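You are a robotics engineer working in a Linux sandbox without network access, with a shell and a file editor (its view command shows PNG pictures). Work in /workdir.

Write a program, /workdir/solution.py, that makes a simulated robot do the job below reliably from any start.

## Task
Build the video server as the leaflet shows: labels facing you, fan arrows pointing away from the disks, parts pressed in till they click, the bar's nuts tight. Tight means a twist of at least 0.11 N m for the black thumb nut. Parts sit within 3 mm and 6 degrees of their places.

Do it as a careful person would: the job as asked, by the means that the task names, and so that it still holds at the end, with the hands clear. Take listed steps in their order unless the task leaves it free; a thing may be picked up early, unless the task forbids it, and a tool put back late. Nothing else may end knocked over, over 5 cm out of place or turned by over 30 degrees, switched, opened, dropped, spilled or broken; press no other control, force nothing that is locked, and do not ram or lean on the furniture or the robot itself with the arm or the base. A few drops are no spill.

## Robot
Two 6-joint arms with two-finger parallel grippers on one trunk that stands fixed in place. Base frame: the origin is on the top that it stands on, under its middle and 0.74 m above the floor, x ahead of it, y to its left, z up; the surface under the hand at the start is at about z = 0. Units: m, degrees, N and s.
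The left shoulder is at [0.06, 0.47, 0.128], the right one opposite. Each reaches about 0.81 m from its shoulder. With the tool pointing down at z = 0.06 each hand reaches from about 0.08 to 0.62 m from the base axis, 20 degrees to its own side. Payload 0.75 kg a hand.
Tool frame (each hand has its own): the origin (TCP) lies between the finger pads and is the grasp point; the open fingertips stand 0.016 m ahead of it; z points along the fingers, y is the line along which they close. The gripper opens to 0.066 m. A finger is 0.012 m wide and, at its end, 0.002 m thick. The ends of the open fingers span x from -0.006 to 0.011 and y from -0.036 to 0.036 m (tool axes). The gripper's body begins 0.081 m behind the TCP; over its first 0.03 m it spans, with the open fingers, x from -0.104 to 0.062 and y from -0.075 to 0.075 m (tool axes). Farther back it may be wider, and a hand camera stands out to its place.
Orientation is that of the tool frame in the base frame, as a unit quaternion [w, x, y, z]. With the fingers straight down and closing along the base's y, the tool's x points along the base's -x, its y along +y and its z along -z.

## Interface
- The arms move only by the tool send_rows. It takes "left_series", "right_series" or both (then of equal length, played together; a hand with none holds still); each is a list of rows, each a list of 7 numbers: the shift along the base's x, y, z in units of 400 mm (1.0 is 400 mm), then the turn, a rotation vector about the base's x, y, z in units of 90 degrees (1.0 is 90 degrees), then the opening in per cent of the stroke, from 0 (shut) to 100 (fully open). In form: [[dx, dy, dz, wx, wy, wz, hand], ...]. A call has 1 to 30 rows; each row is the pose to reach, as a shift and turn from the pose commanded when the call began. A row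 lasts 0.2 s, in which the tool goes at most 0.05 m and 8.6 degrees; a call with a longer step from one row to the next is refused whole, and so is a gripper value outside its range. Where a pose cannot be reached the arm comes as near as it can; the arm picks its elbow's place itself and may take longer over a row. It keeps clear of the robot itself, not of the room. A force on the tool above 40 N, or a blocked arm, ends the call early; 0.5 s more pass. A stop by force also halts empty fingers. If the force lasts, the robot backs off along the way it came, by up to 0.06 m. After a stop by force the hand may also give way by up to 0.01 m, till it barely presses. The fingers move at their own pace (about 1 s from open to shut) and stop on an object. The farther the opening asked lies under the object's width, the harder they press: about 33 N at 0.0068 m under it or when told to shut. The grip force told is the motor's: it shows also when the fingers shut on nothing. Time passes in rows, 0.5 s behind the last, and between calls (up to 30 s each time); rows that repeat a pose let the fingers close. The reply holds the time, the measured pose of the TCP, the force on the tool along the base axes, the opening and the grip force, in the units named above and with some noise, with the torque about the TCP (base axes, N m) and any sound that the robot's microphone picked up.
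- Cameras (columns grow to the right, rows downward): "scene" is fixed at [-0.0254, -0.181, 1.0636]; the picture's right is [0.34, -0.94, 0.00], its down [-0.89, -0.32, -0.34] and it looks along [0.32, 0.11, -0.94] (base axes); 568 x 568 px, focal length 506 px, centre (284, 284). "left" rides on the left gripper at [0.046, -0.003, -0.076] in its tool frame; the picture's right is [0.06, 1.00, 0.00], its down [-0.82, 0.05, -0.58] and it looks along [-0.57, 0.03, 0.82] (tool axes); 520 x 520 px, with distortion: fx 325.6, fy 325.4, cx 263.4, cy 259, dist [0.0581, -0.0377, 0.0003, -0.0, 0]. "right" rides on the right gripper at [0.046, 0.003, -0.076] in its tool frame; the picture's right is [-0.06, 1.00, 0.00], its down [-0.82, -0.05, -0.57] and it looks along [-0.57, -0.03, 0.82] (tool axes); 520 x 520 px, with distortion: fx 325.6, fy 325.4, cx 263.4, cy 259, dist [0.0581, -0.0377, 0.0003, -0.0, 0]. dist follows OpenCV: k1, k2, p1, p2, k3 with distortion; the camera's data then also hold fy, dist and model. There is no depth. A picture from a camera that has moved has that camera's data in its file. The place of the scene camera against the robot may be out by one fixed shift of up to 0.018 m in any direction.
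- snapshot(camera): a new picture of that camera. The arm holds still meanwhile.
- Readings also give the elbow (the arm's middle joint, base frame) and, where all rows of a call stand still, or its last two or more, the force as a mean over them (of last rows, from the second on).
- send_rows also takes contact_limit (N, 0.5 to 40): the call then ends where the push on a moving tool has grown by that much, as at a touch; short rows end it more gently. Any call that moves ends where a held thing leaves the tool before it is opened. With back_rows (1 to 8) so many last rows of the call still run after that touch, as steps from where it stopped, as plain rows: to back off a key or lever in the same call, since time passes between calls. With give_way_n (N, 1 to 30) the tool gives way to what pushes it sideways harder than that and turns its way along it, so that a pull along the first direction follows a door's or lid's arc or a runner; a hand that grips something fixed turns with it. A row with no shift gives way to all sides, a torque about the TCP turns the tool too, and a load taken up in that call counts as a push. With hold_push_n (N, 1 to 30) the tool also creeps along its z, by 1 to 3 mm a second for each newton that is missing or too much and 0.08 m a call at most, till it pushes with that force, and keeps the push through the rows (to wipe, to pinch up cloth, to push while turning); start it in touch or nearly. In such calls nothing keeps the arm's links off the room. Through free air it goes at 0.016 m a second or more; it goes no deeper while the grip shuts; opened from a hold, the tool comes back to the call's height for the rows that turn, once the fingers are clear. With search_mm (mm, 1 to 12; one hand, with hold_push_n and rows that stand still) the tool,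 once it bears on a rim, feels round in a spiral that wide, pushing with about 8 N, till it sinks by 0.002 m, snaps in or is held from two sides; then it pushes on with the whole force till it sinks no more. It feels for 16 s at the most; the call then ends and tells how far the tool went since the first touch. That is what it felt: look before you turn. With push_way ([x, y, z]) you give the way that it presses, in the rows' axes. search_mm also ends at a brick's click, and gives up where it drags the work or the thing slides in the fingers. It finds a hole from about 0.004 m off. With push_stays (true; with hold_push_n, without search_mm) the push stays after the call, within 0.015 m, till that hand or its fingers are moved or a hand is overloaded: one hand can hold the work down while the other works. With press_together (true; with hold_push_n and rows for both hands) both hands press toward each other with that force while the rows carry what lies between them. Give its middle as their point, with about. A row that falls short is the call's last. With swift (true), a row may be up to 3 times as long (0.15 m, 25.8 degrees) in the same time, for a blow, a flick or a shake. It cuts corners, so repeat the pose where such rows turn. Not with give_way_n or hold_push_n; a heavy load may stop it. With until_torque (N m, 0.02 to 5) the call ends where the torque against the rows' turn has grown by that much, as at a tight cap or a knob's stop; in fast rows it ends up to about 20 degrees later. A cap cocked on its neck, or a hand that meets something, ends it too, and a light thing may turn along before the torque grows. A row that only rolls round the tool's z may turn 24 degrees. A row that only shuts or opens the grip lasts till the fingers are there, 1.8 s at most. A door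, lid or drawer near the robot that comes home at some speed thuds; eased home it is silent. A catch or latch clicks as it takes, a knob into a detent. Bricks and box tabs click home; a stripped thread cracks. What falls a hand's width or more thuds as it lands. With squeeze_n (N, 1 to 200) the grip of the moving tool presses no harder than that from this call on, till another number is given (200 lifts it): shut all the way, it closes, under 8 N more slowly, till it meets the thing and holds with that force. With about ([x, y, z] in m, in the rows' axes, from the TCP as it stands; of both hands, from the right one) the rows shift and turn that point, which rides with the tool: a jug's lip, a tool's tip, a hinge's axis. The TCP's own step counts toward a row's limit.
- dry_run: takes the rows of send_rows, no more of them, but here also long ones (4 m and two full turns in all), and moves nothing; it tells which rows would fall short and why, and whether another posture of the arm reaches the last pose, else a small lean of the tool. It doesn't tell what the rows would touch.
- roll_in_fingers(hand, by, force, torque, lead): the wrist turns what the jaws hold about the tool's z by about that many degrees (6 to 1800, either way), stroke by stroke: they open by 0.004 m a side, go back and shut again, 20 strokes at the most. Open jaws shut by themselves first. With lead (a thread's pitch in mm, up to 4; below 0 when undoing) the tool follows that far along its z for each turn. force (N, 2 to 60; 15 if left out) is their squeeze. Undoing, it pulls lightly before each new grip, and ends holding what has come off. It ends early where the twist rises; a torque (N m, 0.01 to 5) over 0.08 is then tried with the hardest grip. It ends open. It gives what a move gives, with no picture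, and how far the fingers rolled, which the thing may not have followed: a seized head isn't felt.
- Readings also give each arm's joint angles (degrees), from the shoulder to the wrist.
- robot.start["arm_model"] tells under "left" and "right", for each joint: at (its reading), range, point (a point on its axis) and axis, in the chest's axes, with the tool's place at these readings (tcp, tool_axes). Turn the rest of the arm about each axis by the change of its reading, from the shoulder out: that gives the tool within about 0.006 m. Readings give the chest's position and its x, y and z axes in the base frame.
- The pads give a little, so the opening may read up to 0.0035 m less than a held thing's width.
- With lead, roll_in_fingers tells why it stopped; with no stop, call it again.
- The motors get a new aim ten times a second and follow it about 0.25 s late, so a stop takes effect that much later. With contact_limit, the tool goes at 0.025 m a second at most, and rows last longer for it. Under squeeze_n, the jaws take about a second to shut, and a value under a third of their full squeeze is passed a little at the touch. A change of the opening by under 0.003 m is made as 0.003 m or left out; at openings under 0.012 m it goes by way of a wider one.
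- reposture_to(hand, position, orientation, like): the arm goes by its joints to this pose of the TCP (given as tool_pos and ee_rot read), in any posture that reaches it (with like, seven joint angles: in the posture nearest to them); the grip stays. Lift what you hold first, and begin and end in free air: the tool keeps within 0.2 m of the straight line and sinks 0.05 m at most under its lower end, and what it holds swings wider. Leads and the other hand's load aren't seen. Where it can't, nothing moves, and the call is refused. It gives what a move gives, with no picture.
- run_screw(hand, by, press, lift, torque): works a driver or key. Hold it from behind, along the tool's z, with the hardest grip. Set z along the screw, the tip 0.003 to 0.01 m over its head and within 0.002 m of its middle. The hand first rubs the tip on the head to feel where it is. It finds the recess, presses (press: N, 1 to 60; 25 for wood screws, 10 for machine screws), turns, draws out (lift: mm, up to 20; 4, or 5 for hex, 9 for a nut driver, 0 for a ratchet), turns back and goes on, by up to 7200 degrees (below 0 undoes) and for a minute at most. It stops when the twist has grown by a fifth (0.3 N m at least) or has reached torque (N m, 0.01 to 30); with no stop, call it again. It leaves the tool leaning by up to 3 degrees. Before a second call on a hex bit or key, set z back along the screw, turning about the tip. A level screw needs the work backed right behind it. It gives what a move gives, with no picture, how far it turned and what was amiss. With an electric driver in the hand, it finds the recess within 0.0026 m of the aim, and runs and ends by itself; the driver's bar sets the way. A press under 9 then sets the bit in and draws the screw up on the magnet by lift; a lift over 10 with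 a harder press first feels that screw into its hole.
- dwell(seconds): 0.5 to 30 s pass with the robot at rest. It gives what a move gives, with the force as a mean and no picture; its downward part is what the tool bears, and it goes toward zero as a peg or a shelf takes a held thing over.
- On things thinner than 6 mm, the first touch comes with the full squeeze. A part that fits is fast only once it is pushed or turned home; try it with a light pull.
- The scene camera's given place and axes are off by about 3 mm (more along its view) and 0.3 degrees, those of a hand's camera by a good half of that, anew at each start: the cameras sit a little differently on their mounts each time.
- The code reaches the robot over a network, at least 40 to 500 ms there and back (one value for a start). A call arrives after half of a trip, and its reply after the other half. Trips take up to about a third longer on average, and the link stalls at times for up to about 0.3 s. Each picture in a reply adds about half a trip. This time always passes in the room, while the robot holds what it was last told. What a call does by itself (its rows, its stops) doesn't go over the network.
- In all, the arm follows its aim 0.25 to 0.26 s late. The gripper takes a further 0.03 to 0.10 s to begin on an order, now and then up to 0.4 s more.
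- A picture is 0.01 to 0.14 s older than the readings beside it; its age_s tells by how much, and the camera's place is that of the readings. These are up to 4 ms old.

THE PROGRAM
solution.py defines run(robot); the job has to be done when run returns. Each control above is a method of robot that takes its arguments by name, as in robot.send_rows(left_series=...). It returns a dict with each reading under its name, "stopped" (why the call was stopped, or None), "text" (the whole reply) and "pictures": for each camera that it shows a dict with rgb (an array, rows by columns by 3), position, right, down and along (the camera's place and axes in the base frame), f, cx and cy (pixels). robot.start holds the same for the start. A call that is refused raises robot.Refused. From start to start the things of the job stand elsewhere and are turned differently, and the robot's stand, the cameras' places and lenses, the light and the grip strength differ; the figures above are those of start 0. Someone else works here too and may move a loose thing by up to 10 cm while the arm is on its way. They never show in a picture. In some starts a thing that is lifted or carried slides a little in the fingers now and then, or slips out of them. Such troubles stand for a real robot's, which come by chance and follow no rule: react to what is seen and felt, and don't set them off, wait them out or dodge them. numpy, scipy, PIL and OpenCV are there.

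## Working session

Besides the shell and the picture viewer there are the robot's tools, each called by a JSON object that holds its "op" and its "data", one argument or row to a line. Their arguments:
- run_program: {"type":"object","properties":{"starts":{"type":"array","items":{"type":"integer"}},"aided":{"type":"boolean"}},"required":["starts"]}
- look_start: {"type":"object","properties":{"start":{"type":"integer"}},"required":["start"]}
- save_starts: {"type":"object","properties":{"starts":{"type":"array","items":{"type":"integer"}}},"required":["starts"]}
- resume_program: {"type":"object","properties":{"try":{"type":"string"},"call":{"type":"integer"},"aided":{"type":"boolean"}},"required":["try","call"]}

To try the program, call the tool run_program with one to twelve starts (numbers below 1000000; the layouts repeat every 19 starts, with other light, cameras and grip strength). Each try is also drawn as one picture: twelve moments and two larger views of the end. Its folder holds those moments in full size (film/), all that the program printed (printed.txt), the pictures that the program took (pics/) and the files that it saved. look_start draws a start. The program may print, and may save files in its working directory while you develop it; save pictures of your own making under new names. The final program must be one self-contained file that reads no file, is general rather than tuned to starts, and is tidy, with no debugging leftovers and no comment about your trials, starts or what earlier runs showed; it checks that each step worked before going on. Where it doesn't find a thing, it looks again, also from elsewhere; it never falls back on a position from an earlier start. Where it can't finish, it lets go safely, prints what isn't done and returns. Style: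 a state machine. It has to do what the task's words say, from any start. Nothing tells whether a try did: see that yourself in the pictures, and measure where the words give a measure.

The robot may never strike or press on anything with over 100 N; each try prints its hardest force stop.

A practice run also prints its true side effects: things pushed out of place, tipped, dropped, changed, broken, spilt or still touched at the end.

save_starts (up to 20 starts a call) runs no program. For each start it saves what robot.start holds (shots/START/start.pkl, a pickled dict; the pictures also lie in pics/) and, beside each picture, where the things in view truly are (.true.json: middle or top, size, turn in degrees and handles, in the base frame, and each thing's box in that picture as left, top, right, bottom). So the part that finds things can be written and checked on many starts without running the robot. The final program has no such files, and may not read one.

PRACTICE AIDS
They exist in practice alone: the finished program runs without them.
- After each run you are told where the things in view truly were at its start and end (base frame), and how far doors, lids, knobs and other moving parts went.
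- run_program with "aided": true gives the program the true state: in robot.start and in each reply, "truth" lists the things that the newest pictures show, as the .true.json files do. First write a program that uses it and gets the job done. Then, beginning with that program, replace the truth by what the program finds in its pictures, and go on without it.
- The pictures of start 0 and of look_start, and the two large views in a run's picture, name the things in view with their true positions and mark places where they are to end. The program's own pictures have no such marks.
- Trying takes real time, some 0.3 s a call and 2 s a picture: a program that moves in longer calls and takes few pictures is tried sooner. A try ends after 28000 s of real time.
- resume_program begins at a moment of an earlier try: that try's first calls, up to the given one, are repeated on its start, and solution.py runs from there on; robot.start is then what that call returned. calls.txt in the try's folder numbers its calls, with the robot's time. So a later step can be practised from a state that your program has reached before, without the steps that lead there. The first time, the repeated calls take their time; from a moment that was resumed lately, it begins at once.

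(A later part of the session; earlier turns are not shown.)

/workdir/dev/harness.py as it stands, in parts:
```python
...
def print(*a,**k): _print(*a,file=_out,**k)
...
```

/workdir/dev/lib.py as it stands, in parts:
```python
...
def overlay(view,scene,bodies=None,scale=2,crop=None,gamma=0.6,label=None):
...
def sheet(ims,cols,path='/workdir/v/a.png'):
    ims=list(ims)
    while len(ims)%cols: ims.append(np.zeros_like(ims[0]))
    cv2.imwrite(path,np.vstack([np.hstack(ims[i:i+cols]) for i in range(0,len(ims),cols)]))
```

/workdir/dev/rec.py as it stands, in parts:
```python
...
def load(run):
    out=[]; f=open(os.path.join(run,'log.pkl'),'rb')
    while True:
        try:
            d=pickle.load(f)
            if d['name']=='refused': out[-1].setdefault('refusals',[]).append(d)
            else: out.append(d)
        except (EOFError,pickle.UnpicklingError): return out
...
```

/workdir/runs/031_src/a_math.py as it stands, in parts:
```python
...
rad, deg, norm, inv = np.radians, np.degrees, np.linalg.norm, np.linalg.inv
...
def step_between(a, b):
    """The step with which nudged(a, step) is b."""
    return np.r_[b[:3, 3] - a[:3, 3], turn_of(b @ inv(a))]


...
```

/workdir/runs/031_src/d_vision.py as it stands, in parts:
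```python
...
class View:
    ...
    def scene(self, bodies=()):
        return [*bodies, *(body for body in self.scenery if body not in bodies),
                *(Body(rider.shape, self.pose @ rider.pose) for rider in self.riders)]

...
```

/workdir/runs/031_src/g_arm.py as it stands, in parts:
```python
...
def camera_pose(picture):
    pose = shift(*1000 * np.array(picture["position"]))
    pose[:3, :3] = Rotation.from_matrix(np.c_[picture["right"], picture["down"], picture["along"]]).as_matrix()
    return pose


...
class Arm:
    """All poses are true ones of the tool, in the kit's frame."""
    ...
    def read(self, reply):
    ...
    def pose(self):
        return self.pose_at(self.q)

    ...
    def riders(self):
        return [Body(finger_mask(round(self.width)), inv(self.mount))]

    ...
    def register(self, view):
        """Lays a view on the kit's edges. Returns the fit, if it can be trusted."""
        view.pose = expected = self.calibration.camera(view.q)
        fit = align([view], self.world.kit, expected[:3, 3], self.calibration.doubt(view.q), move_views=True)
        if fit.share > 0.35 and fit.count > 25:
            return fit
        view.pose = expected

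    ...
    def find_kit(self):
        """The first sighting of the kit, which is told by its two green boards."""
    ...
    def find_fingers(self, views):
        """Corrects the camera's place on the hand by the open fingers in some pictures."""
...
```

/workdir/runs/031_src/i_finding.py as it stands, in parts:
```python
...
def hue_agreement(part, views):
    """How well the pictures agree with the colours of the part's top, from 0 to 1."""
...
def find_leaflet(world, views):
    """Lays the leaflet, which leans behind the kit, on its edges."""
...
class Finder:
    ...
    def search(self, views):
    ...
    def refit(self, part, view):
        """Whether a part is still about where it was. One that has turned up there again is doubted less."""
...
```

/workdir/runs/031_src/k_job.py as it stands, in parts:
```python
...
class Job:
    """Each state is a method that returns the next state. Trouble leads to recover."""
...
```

```bash
cd /workdir && cat > /tmp/mon.py <<'E'
import sys,cv2,numpy as np,glob
run,out,cols,size=sys.argv[1],sys.argv[2],int(sys.argv[3]),int(sys.argv[4])
ims=[]
for n in sys.argv[5:]:
    f=glob.glob(f'/workdir/runs/{run}/pics/{int(n):03d}_*.png')[0]
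    im=cv2.resize(cv2.imread(f),(size,size),interpolation=cv2.INTER_AREA); cv2.putText(im,f.split('/')[-1][:-4],(4,16),0,0.55,(255,0,255),1); ims.append(im)
while len(ims)%cols: ims.append(np.zeros_like(ims[0]))
cv2.imwrite(out,np.vstack([np.hstack(ims[i:i+cols]) for i in range(0,len(ims),cols)]))
E
python /tmp/mon.py 034_start9501 v/a.png 3 520 35 38 40 409 411 413
python /tmp/mon.py 034_start9504 v/b.png 6 280 284 286 293 300 307 315 327 329 331 333 336 345 351 353 355 358 365 371 373 375 378 385 387 393 395 397 400 407 413 415 417 419 427 433 435 437
python /tmp/mon.py 034_start9504 v/c.png 6 280 499 510 516 518 520 523 535 541 543 545 547 555 561 563 565 569 571 573 575 586 595 599 601 611 629 631 648 652 655 666 686 688 705 709 711 720
```

```text
(no output)
```

View /workdir/v/a.png

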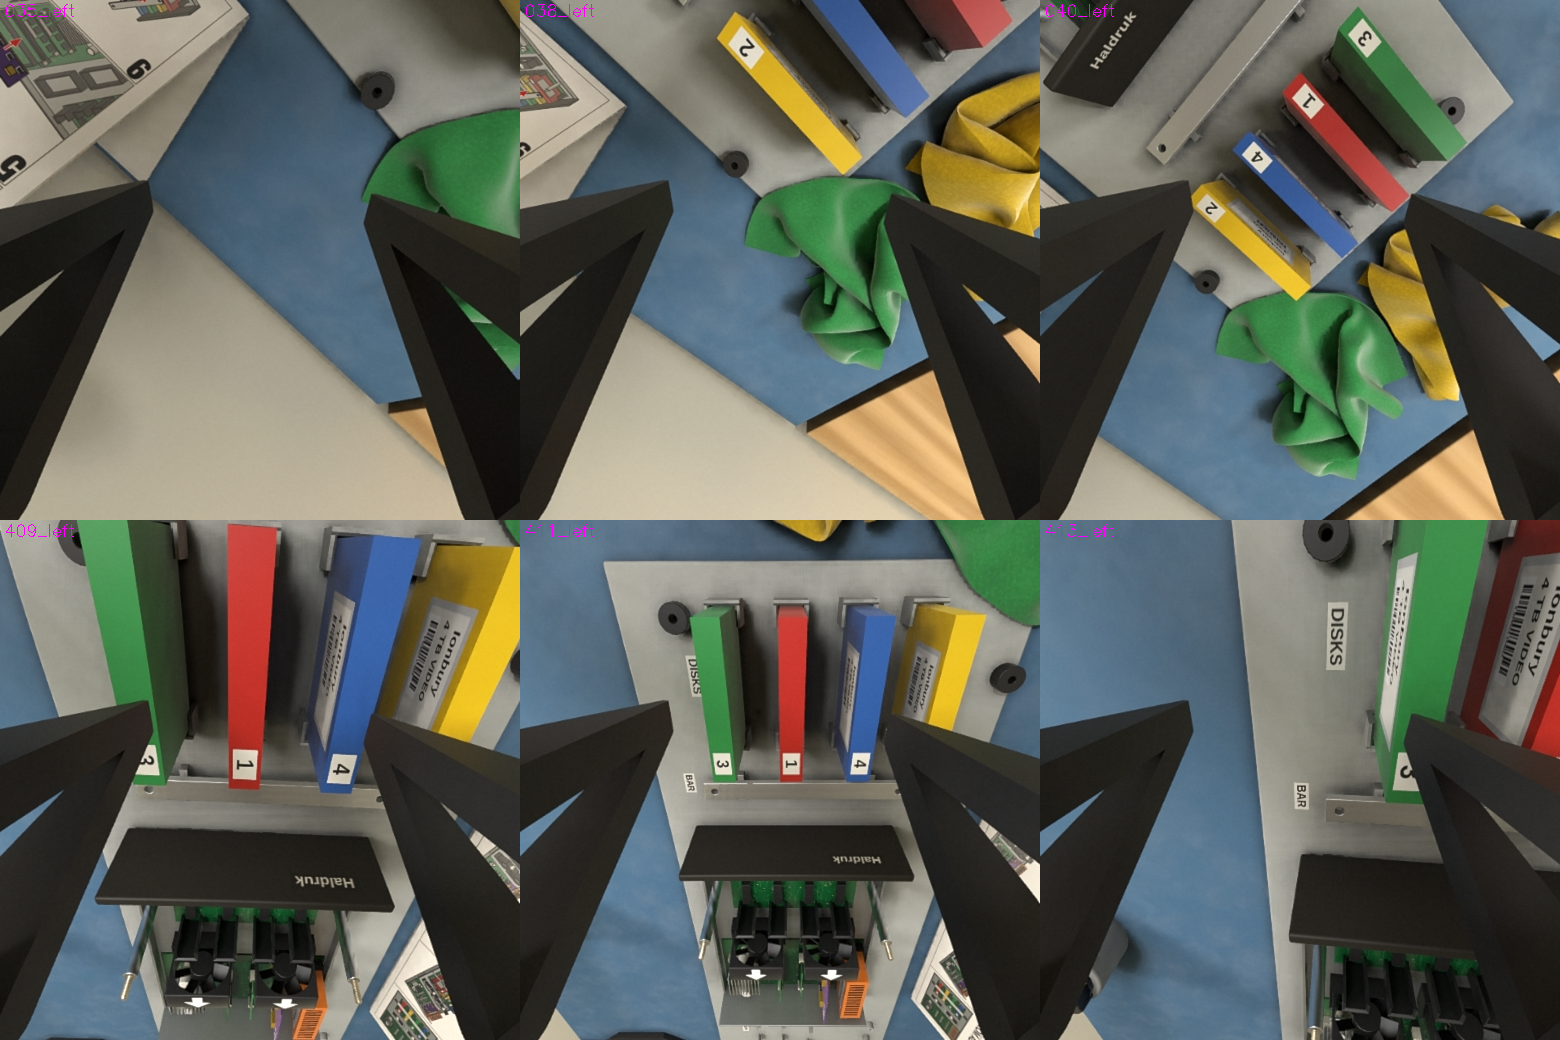

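View /workdir/v/b.png

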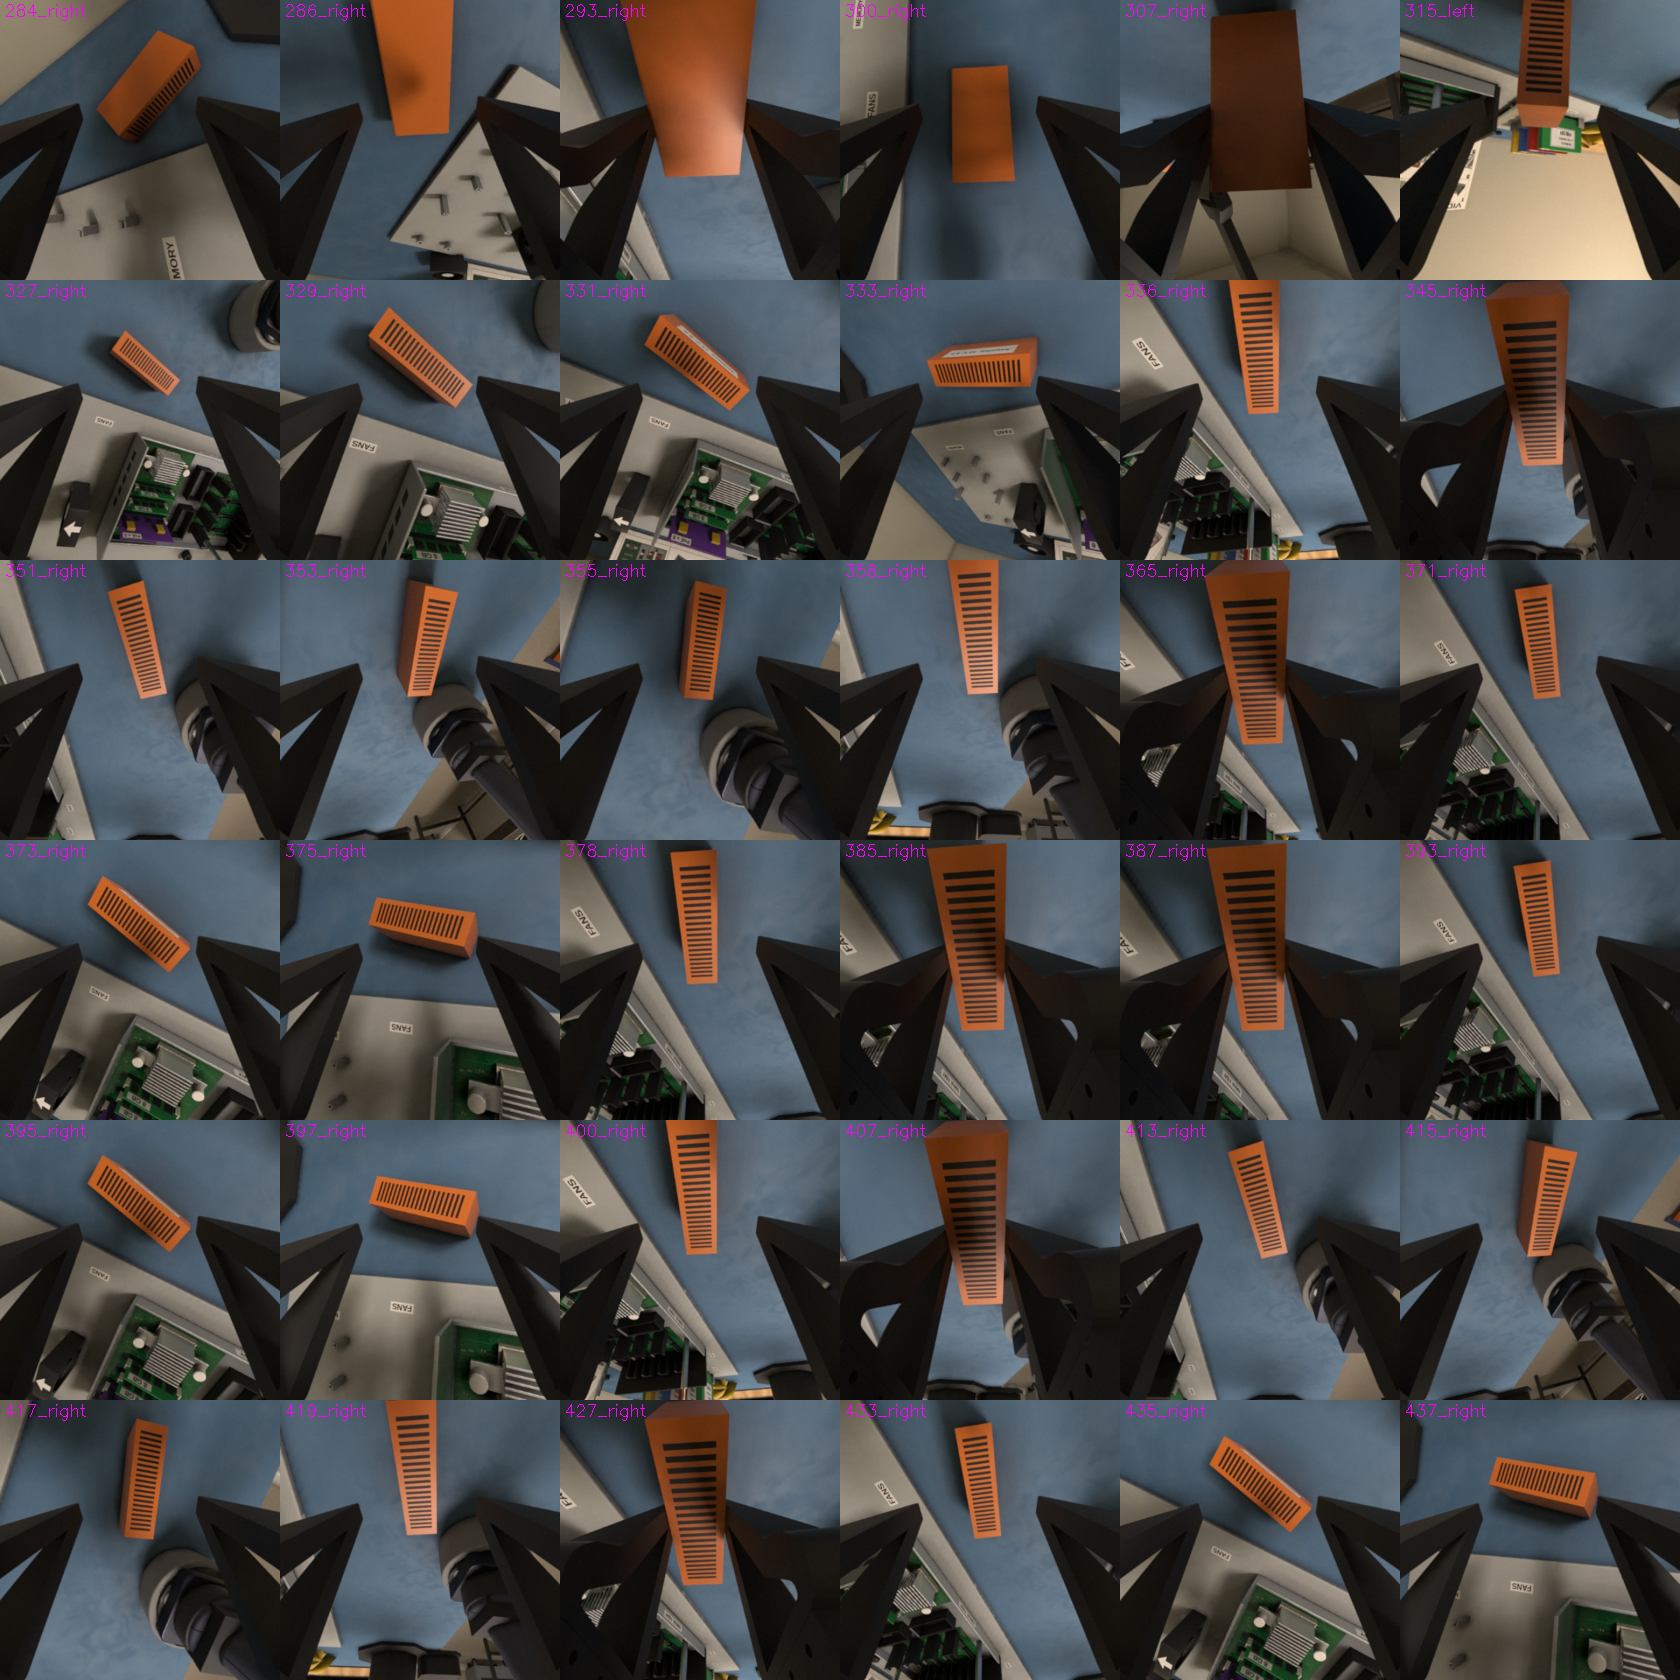

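View /workdir/v/c.png

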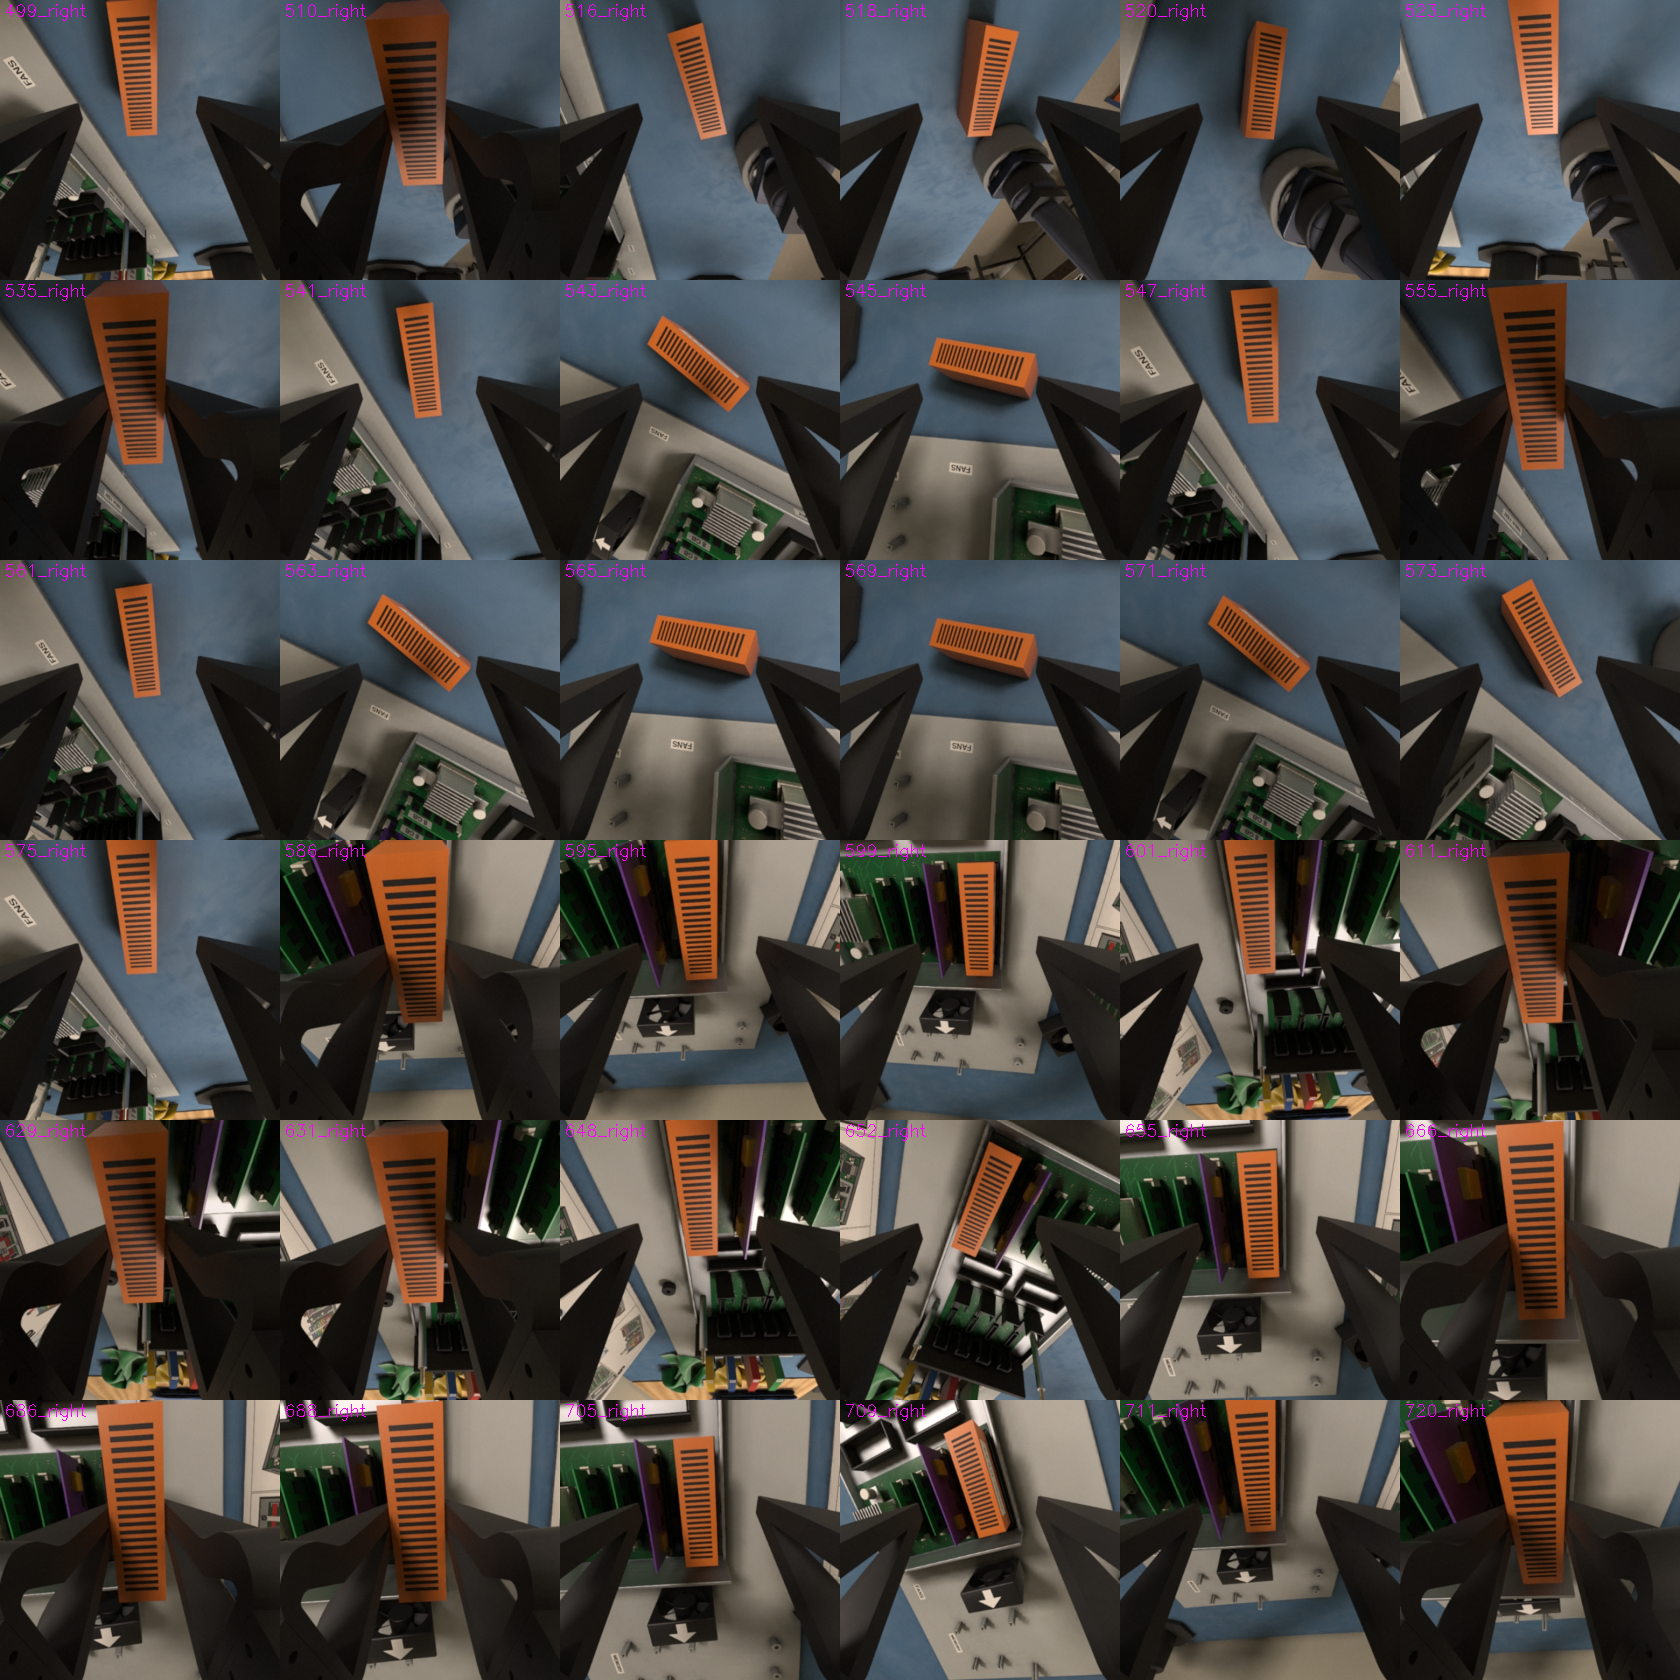

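{"op": "save_starts", "data": {
  "starts": [9501,9504]
}}

```text
shots/9501: start.pkl, pics/000_scene.true.json, pics/000_right.true.json, pics/000_left.true.json
shots/9504: start.pkl, pics/000_scene.true.json, pics/000_right.true.json, pics/000_left.true.json
```

```bash
cd /workdir && grep -n "POWER\b\|POWER =\|def disk_shape\|FAN =\|MEMORY =\|CARD =" src/c_models.py; sed -n '/^def mark/,/^$/p' src/*.py; sed -n '/^POWER = /,/^BAR/p' src/c_models.py; cat src/b_solids.py | sed -n 1,95p; sed -n '/^class Calibration/,$p' src/e_kinematics.py; cat dev/lib.py dev/harness.py
```

```text
82:def disk_shape(colour):
137:MEMORY, CARD, POWER, FAN, SINK, BAR = (
# ----------------------------------------------------------------------------
# Shapes made of convex solids
# ----------------------------------------------------------------------------

class Solid:
    """A convex solid between two matching polygons."""

    def __init__(self, low, high, colour, smooth=False):
        n = len(low)
        self.corners = np.vstack([low, high]).astype(float)
        self.colour = np.array(colour, float)
        faces = [(i, (i + 1) % n, n + (i + 1) % n, n + i) for i in range(n)]
        faces += [range(n), range(n, 2 * n)]
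        middle = self.corners.mean(0)
        planes = []
        for face in faces:
            points = self.corners[list(face)]
            normal = unit(np.cross(points, np.roll(points, -1, 0)).sum(0))
            normal *= np.sign(normal @ (points.mean(0) - middle))
            planes.append(np.r_[normal, normal @ points.mean(0)])
        self.planes = np.array(planes)
        self.edges = []
        for i in range(n):
            j = (i + 1) % n
            self.edges += [(i, j, i, n, False), (n + i, n + j, i, n + 1, False),
                           (j, n + j, i, j, smooth)]

    def outward(self):
        """Where a thin solid faces, away from the origin."""
        return np.eye(3)[np.ptp(self.corners, axis=0).argmin()] * np.sign(self.corners.mean(0))


def prism(outline, span, colour, axis=2, smooth=False):
    """An outline in the two other axes, drawn out along the given axis."""
    low, high = (np.insert(np.array(outline, float), axis, end, 1) for end in span)
    return Solid(low, high, colour, smooth)


def box(xs, ys, zs, colour):
    outline = [(xs[0], ys[0]), (xs[1], ys[0]), (xs[1], ys[1]), (xs[0], ys[1])]
    return prism(outline, zs, colour)


def rod(centre, diameter, span, colour, axis=2):
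    angles = np.linspace(0, 2 * np.pi, 20, endpoint=False)
    outline = np.c_[np.cos(angles), np.sin(angles)] * diameter * 0.504 + centre
    return prism(outline, span, colour, axis, smooth=True)


def around(centre, size):
    return centre - size / 2, centre + size / 2


def walls(xs, ys, zs, thickness, colour):
    """Four walls with these outer bounds."""
    inner = xs[0] + thickness, xs[1] - thickness
    return [box((xs[0], inner[0]), ys, zs, colour), box((inner[1], xs[1]), ys, zs, colour),
            box(inner, (ys[0], ys[0] + thickness), zs, colour),
            box(inner, (ys[1] - thickness, ys[1]), zs, colour)]


class Shape:
    """Solids, with points sampled along their edges. Those in plain only hide others.
    Marks are thin solids that tell the sides of a part apart, the most telling one first."""

    def __init__(self, solids, spacing=2.0, plain=(), marks=()):
        solids, self.marks = [*marks, *solids], marks
        self.solids = solids + list(plain)
        self.corners = np.vstack([s.corners for s in self.solids])
        self.starts = np.cumsum([0] + [len(s.corners) for s in self.solids[:-1]])
        self.low, self.high = self.corners.min(0), self.corners.max(0)
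        rows = [np.zeros((0, 14))]
        for k, solid in enumerate(solids):
            for i, j, f, g, smooth in solid.edges:
                a, b = solid.corners[[i, j]]
                if norm(b - a) < 0.5:
                    continue
                n = max(1, int(norm(b - a) / spacing))
                points = a + np.outer((np.arange(n) + 0.5) / n, b - a)
                rest = np.r_[unit(b - a), solid.planes[f, :3], solid.planes[g, :3], smooth, k]
                rows.append(np.c_[points, np.tile(rest, (n, 1))])
        rows = np.vstack(rows)
        self.points, self.tangents = rows[:, :3], rows[:, 3:6]
        self.sides, self.smooth = rows[:, 6:12].reshape(-1, 2, 3), rows[:, 12] > 0
        self.outward = np.array([mark.outward() for mark in marks] + [np.zeros(3)] * len(solids))
        self.outward = self.outward[rows[:, 13].astype(int)]


class Body:
    """A shape at a pose."""

    def __init__(self, shape, pose):
        self.shape, self.pose = shape, pose


class Calibration:
    """Where an arm truly is: its base in the kit's frame, the offsets of its joints and
    the place of its camera, fitted to all sightings of the kit."""

    PRIOR = spread(40, 40, 2, 0.3, 0.3, 5, *[2.0] * 6, 2, 2, 2, 0.3, 0.3, 0.3)
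    SCATTER = spread(0.25, 0.25, 0.25, 0.06, 0.06, 0.06)

    def __init__(self, chain, base, mount):
        self.chain, self.first_base, self.first_mount = chain, base, mount
        self.sightings, self.covariance = [], self.PRIOR
        self.take(np.zeros(18))

    def take(self, values):
        self.values, self.offsets = values, values[6:12]
        self.base, self.mount = nudged(self.first_base, values[:6]), nudged(self.first_mount, values[12:])

    def camera(self, q):
        return self.base @ self.chain.tool(q + self.offsets) @ self.mount

    def joints(self, camera):
        return self.chain.joints(inv(self.base) @ camera @ inv(self.mount)) - self.offsets

    def linearised(self, q):
        """The camera's pose, and its steps for changes of the fitted values."""
        hand, points, axes = self.chain.links(q + self.offsets)
        hand, points, axes = self.base @ hand, apply(self.base, points), axes @ self.base[:3, :3].T
        pose = hand @ self.mount
        jacobian = np.zeros((6, 18))
        points, axes = np.vstack([np.tile(self.base[:3, 3], (3, 1)), points]), np.vstack([np.eye(3), axes])
        jacobian[:3, :3], jacobian[:3, 12:15], jacobian[3:, 15:] = np.eye(3), hand[:3, :3], hand[:3, :3]
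        jacobian[:3, 3:12], jacobian[3:, 3:12] = rad(np.cross(axes, pose[:3, 3] - points)).T, axes.T
        return pose, jacobian

    def doubt(self, q):
        jacobian = self.linearised(q)[1]
        return jacobian @ self.covariance @ jacobian.T + self.SCATTER

    def add(self, q, camera, information):
        self.sightings.append((q, camera, information @ inv(np.eye(6) + self.SCATTER @ information)))
        for k in range(3 if len(self.sightings) < 15 else 1):
            stiffness = inv(self.PRIOR)
            pull = -stiffness @ self.values
            for q, camera, information in self.sightings:
                pose, jacobian = self.linearised(q)
                miss = step_between(pose, camera)
                if k or len(self.sightings) >= 15:
                    information = information / (1 + miss @ information @ miss / 40)
                stiffness += jacobian.T @ information @ jacobian
                pull += jacobian.T @ information @ miss
            self.covariance = inv(stiffness)
            self.take(self.values + self.covariance @ pull)


import glob as _g
for _f in sorted(_g.glob('/workdir/src/*.py')): exec(compile(open(_f).read(),_f,'exec'))
np.set_printoptions(suppress=True,precision=2,linewidth=170)
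def render(view,scene,step=1):
    u,v=np.meshgrid(np.arange(0,view.size[0],step),np.arange(0,view.size[1],step))
    d,h,c=view.cast(scene,view.slopes(np.stack([u,v],-1).reshape(-1,2)))
    return np.nan_to_num(c.reshape(u.shape+(3,)),nan=60).clip(0,255).astype(np.uint8)
def overlay(view,scene,bodies=None,scale=2,crop=None,gamma=0.6,label=None):
    im=cv2.resize(view.rgb,None,fx=scale,fy=scale,interpolation=cv2.INTER_CUBIC); im=np.ascontiguousarray((255*(im/255.)**gamma).astype(np.uint8)[...,::-1])
    e=Edges(view,scene,scene if bodies is None else bodies,np.zeros(3),most=4000)
    if e.count:
        l=e.likeness_at(np.zeros((1,6)))[:,0]
        for p,a in zip(view.project(e.points),l): cv2.circle(im,tuple((((p+.5)*scale-.5)*8).astype(int)),7,(0,255,255) if a>0.55 else (0,0,255),-1,cv2.LINE_AA,3)
    if crop is not None:
        c,h=crop; c=view.project(np.array(c,float)); im=cv2.getRectSubPix(im,(int(2*h*scale),)*2,tuple(((c+.5)*scale-.5).tolist()))
    im=np.ascontiguousarray(im[::-1,::-1])
    if label: cv2.putText(im,str(label),(2,14),0,.5,(255,0,255))
    return im
def sheet(ims,cols,path='/workdir/v/a.png'):
    ims=list(ims)
    while len(ims)%cols: ims.append(np.zeros_like(ims[0]))
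    cv2.imwrite(path,np.vstack([np.hstack(ims[i:i+cols]) for i in range(0,len(ims),cols)]))
import sys,time,pickle,traceback; sys.path.insert(0,'/workdir/dev')
exec(open('/workdir/dev/lib.py').read())
from rec import Rec
_out=open('out.txt','w',buffering=1); _print=print
def print(*a,**k): _print(*a,file=_out,**k)
def extra(r): return [l for l in r['text'].split('\n') if not l.startswith(('left_','right_','chest','time_s','left joints','right joints'))]
_n=[0]
def shot(view,name,bodies=None,**k):
    _n[0]+=1; cv2.imwrite('o%03d_%s.jpg'%(_n[0],name),overlay(view,view.scene(bodies or []),bodies or view.scenery,label=name,**k),[1,90])
def guarded(f):
    def run(robot):
        try: f(Rec(robot))
        except Exception: print(traceback.format_exc()); _print('EXC',traceback.format_exc()[-300:])
    return run
def truth(start=None):
    """true parts in the kit frame: list of (name, centre, yaw, tilt)"""
    import json,glob
    if start is None: start=int(os.getcwd().split('start')[-1]) if 'start' in os.getcwd() else 1
    T=[]
    for f in glob.glob(f'/workdir/shots/{start%19}/pics/*.true.json'):
        for t in json.load(open(f))['things']:
            c=np.array(t['centre'])*1e3
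            if not any(n==t['name'] and norm(c-d)<3 for n,d,*_ in T): T.append((t['name'],c,t.get('yaw'),t.get('tilt')))
    o=[c for n,c,*_ in T if n=='disk clamp bar'][0]-[10,205,20]; o[2]=0
    return [(n,c-o,y,t) for n,c,y,t in T]
```

```bash
cd /workdir && sed -n 76,150p src/c_models.py; cat > dev/offl.py <<'E'
"""Offline looks through the pictures of a try that has no log."""
exec(open('/workdir/dev/lib.py').read())
import pickle,json,glob,time
class Pics:
    class Refused(Exception): pass
    def __init__(s,run,start):
        s.dir=f'/workdir/runs/{run}/pics/'; s.start=pickle.load(open(f'/workdir/shots/{start}/start.pkl','rb'))
        s.all=[(int(f.split('/')[-1][:3]),f.split('_')[-1][:-4]) for f in sorted(glob.glob(s.dir+'*.png'))][3:]
    def pic(s,n,side):
        p=json.load(open(f'{s.dir}{n:03d}_{side}.json')); p['rgb']=cv2.imread(f'{s.dir}{n:03d}_{side}.png')[...,::-1].copy(); return p
    def snapshot(s,camera):
        n=s.queue[camera].pop(0); s.n=n; p=s.pic(n,camera); a=s.arms[camera]; a.reading=camera_pose(p)@inv(a.encoder.mount)
        return dict(pictures={camera:p})
def offline(run,start,last_survey):
    R=Pics(run,start); job=Job(R); R.arms={a.side:a for a in job.arms}
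    R.queue={s:[n for n,c in R.all if c==s and n<=last_survey] for s in R.arms}
    Arm.travel=lambda *a,**k:None
    for arm in job.arms:
        views=[arm.find_kit()]
        while R.queue[arm.side]: views.append(arm.look())
        arm.find_fingers(views)
        for view in views: view.riders=arm.riders(); arm.register(view)
        job.survey_views+=views
    find_leaflet(job.world,job.survey_views); job.world.unsurveyed=[]; job.finder.search(job.survey_views)
    for q in job.world.parts: print('  %s %s up %s share %.2f ev %s'%(q.kind.name,q.pose[:3,3].round(1),q.pose[2,:3].round(2),q.share,q.evidence.round()))
    def look(n,carrier=None,width=65.9):
        side=dict(R.all)[n]; R.queue[side]=[n]; a=R.arms[side]; a.width=width; return a.look(carrier)
    return job,look
_track=Arm.track
def _tracked(self,view,carrier):
    P=carrier.pose; _track(self,view,carrier); s=step_between(P,carrier.pose)
    if norm(s)>1e-3: print('      moved','chassis' if carrier is self.world.chassis else 'tray',s[[0,1,5]].round(1))
Arm.track=_tracked
E
cat > /tmp/o1.py <<'E'
exec(open('/workdir/dev/offl.py').read())
job,look=offline('034_start9501',9501,45); W=job.world
red=[p for p in W.parts if p.kind.name=='red disk'][0]
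v=look(409,W.tray); print(job.arms[1].patch[:3,3], W.tray.pose[:3,3]); P=red.pose
ims=[overlay(v,v.scene([red]),[red]+W.kit,scale=1.5)]
print(job.finder.refit(red,v),red.share,hue_agreement(red,[v]),step_between(P,red.pose))
v=look(411); print(job.arms[1].patch[:3,3]); print(job.finder.refit(red,v),red.share,hue_agreement(red,[v]))
ims.append(overlay(v,v.scene([red]),[red]+W.kit,scale=1.5)); sheet(ims,2)
E
time python /tmp/o1.py; python /tmp/mon.py 034_start9501 v/b.png 7 240 49 58 66 68 80 87 89 104 125 138 154 158 172 179 196 213 215 223 244 246 249 256 271 273 276 287 301 303 305 314 321 327 333 341 358 360 367 384 386 393 406
```

```text
    plain += channels(*CARD_RACK, 98, 7, 6, (BOARD_TOP, 28), 2, HOLDER)
    for rack in DISK_RACKS:
        plain += channels(*rack, 106, 21, 12, (BOARD_TOP, 30), 2.5, HOLDER)
    return Shape(solids, 3.0, plain)


def disk_shape(colour):
    return Shape([box((-7.5, 7.5), (-50, 50), (-32, 38), colour)], plain=[box((-2, 2), (4, 38), (-38, -32), BLACK)],
                 marks=[box((-7.55, -7.5), (-31, 31), (-7.7, 32.2), (170, 168, 165)),
                        box((-5.7, 5.7), (-44, -27.8), (38, 38.05), WHITE)])


def memory_shape():
    solids = [box((-0.8, 0.8), (-34, 34), (-11, 15), LEAF),
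              *(box((-0.8, 0.8), around(y, 0.02), (-15, 15), (130, 140, 120)) for y in (-34, 34))]
    contacts = box((-0.8, 0.8), (-33.9, 33.9), (-15, -11), GOLD)
    chips = [box((-2, 2), around(y * 15.5, 9.8), (-4.1, 5.1), BLACK) for y in (-1.5, -0.5, 0.5, 1.5)]
    return Shape(solids, 1.5, [contacts, *chips], [box((-0.85, -0.8), (-29.5, 0.6), (5.3, 14.2), WHITE)])


def card_shape():
    solids = [box((-0.8, 0.8), (-46, 46), (-21, 26), PURPLE), box((-0.8, 0.8), (-46, 46), (-26, -21), GOLD)]
    solids += [box((-5, 5), around(side * 27, 13.8), (-1.2, 11.2), (165, 130, 40)) for side in (-1, 1)]
    chips = [box((-2, 2), around(y * 23.8, 10), (-15.7, -6.6), BLACK) for y in (-1.5, -0.5, 0.5, 1.5)]
    return Shape(solids, 1.5, chips, [box((-0.85, -0.8), (-42, -15), (15, 24), WHITE)])


def power_shape():
    slats = [box((-9, 9), around(y, 2), (23, 23.05), BLACK) for y in range(-38, 39, 4)]
    return Shape([box((-13, 13), (-46, 46), (-23, 23), ORANGE)],
                 plain=[slat for slat in slats if slat not in slats[2::4]],
                 marks=[*slats[2::4], box((-13.05, -13), (-33, 33), (-2, 18.4), WHITE)])


def fan_shape():
    return Shape([box((-30, 30), (-12.5, 12.5), (-30, 30), (42, 40, 40)),
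                  rod((0, 0), 55, (-12.55, 12.55), (19, 19, 19), axis=1)], 1.5,
                 marks=[prism([(-12, -0.2), (0, -11.2), (12, -0.2)], (30, 30.05), WHITE),
                        box((-4.5, 4.5), (-0.2, 10), (30, 30.05), WHITE),
                        rod((0, 0), 21.8, (-12.6, -12.5), (185, 185, 182), axis=1)])


def sink_shape():
    base, lug = -8.0, -6.5
    solids = [box((-20, 20), (-20, 20), (-14, base), METAL)]
    solids += [box(around((k - 4.5) * FIN_PITCH, 1.3), (-20, 20), (base, 14), (175, 172, 165)) for k in range(10)]
    for side in (-1, 1):
        solids += [box((-9.3, 9.3), sorted((side * 20, side * 43)), (lug - 3, lug), METAL),
                   rod((0, side * PIN_SPAN), 4.2, (lug, lug + 0.05), (45, 42, 38))]
    return Shape(solids, 1.5, [box((-19, 19), (-18.5, 18.5), (base, 6), (65, 62, 58))])


def bar_shape():
    solids = [box((-93, 93), (-9, 9), (-3, 3), (170, 170, 160))]
    solids += [rod((side * STUD_X, 0), 5.9, (3, 3.05), (70, 70, 66)) for side in (-1, 1)]
    return Shape(solids)


CHASSIS, TRAY = chassis_shape(), tray_shape()
TABLE_TOP = Shape([], plain=[box((-420, 420), (-700, 700), (-20, 0), TABLE)])
DISKS = {name: disk_shape(colour) for name, colour in DISK_COLOURS.items()}
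MEMORY, CARD, POWER, FAN, SINK, BAR = (
    memory_shape(), card_shape(), power_shape(), fan_shape(), sink_shape(), bar_shape())
PIN = Shape([rod((0, 0), 13, (-1.5, 10.5), WHITE), rod((0, 0), 4, (-10.5, -1.5), WHITE)], 1.2)
NUT = Shape([rod((0, 0), 19.7, (-6, 6), (42, 40, 40)), rod((0, 0), 5.5, (-6.05, 6.05), SOOT)])
LEAFLET = Shape([prism([(0, 0), (144, 263), (147, 261), (4, 0)], (-212, 212), (175, 165, 150), axis=1)], 3.0,
                [box((4, 175), (-212, 212), (0, 3), UNKNOWN)])
LEAFLET_PLACE = shift(200, 10, 0)
UNSURVEYED = Shape([], plain=[box((-480, 540), (-720, 720), (0, 95), UNKNOWN),
                              prism([(165, 0), (325, 300), (540, 300), (540, 0)], (-270, 290), UNKNOWN, axis=1)])
WALLS = Shape([], plain=[box((0, 160), (-100, 1400), (0, 500), UNKNOWN), box((-900, 0), (-160, 0), (0, 500), UNKNOWN)])
WALLS_PLACE = shift(385, -585, 0)

# The robot's own mounts, in its base frame.
STAND = Shape([], plain=[rod((0, 0), 100, (0, 110), UNKNOWN), rod((-10, 0), 55, (0, 500), UNKNOWN),
  memory module [ -12.9 -305.1   23.1] up [ 0. -0.  1.] share 0.73 ev [ 7. -7.]
  memory module [ -55.2 -305.4   22.6] up [-0.   -0.01  1.  ] share 0.73 ev [ 0. -7.]
  camera power card [  32.  -310.3   34.2] up [-0.  0.  1.] share 0.44 ev [1. 0.]
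  red disk [ -5.5 304.9  46.7] up [0. 0. 1.] share 0.71 ev [ 88. -29.]
  yellow disk [ 85.  304.8  46.6] up [0.   0.01 1.  ] share 0.71 ev [ 32. -30.]
  green disk [-50.2 304.9  46.7] up [0.01 0.   1.  ] share 0.61 ev [ 49. -43.]
  blue disk [ 40.  305.1  46.6] up [0.01 0.01 1.  ] share 0.58 ev [ 60. -33.]
  disk clamp bar [ 10.  205.3  19. ] up [ 0.01 -0.    1.  ] share 0.84 ev [0.]
  power module [  65.9 -364.8   21.2] up [ 1.   -0.01  0.  ] share 0.74 ev [   0. -199.    0. -187.]
  heat sink [ 130.3 -204.8   22.4] up [-0.01  0.    1.  ] share 0.70 ev [0.]
  case fan [ -54.8 -205.7   38.2] up [ 0.01 -0.01  1.  ] share 0.76 ev [106.   0.   0.   0. -33. -44. -44. -44.]
  case fan [  35.7 -205.3   38.5] up [ 0.01 -0.01  1.  ] share 0.65 ev [122.   0.   0. -55. -29. -73. -34. -34.]
  thumb nut [160.9 304.2  14.4] up [ 0. -0.  1.] share 0.79 ev [0.]
  thumb nut [-86.3 347.1  14.5] up [ 0. -0.  1.] share 0.79 ev [0.]
  push pin [ 222.3 -258.1    6.6] up [ 1. -0. -0.] share 0.80 ev [0.]
  push pin [ 120.6 -131.2   14.7] up [ 1.  0. -0.] share 0.75 ev [0.]
      moved tray [-4.8 -1.3 -0. ]
[ 0.29  0.03 -0.01] [-4.79 -1.3   0.02]
False 0.15075188037788764 0.9983903 [ 0.  0.  0.  0.  0. -0.]
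[ 0.04 -0.1   0.16]
False 0.1455231740448751 0.9976427
real	0m13.733s
user	0m13.486s
sys	0m0.155s
```

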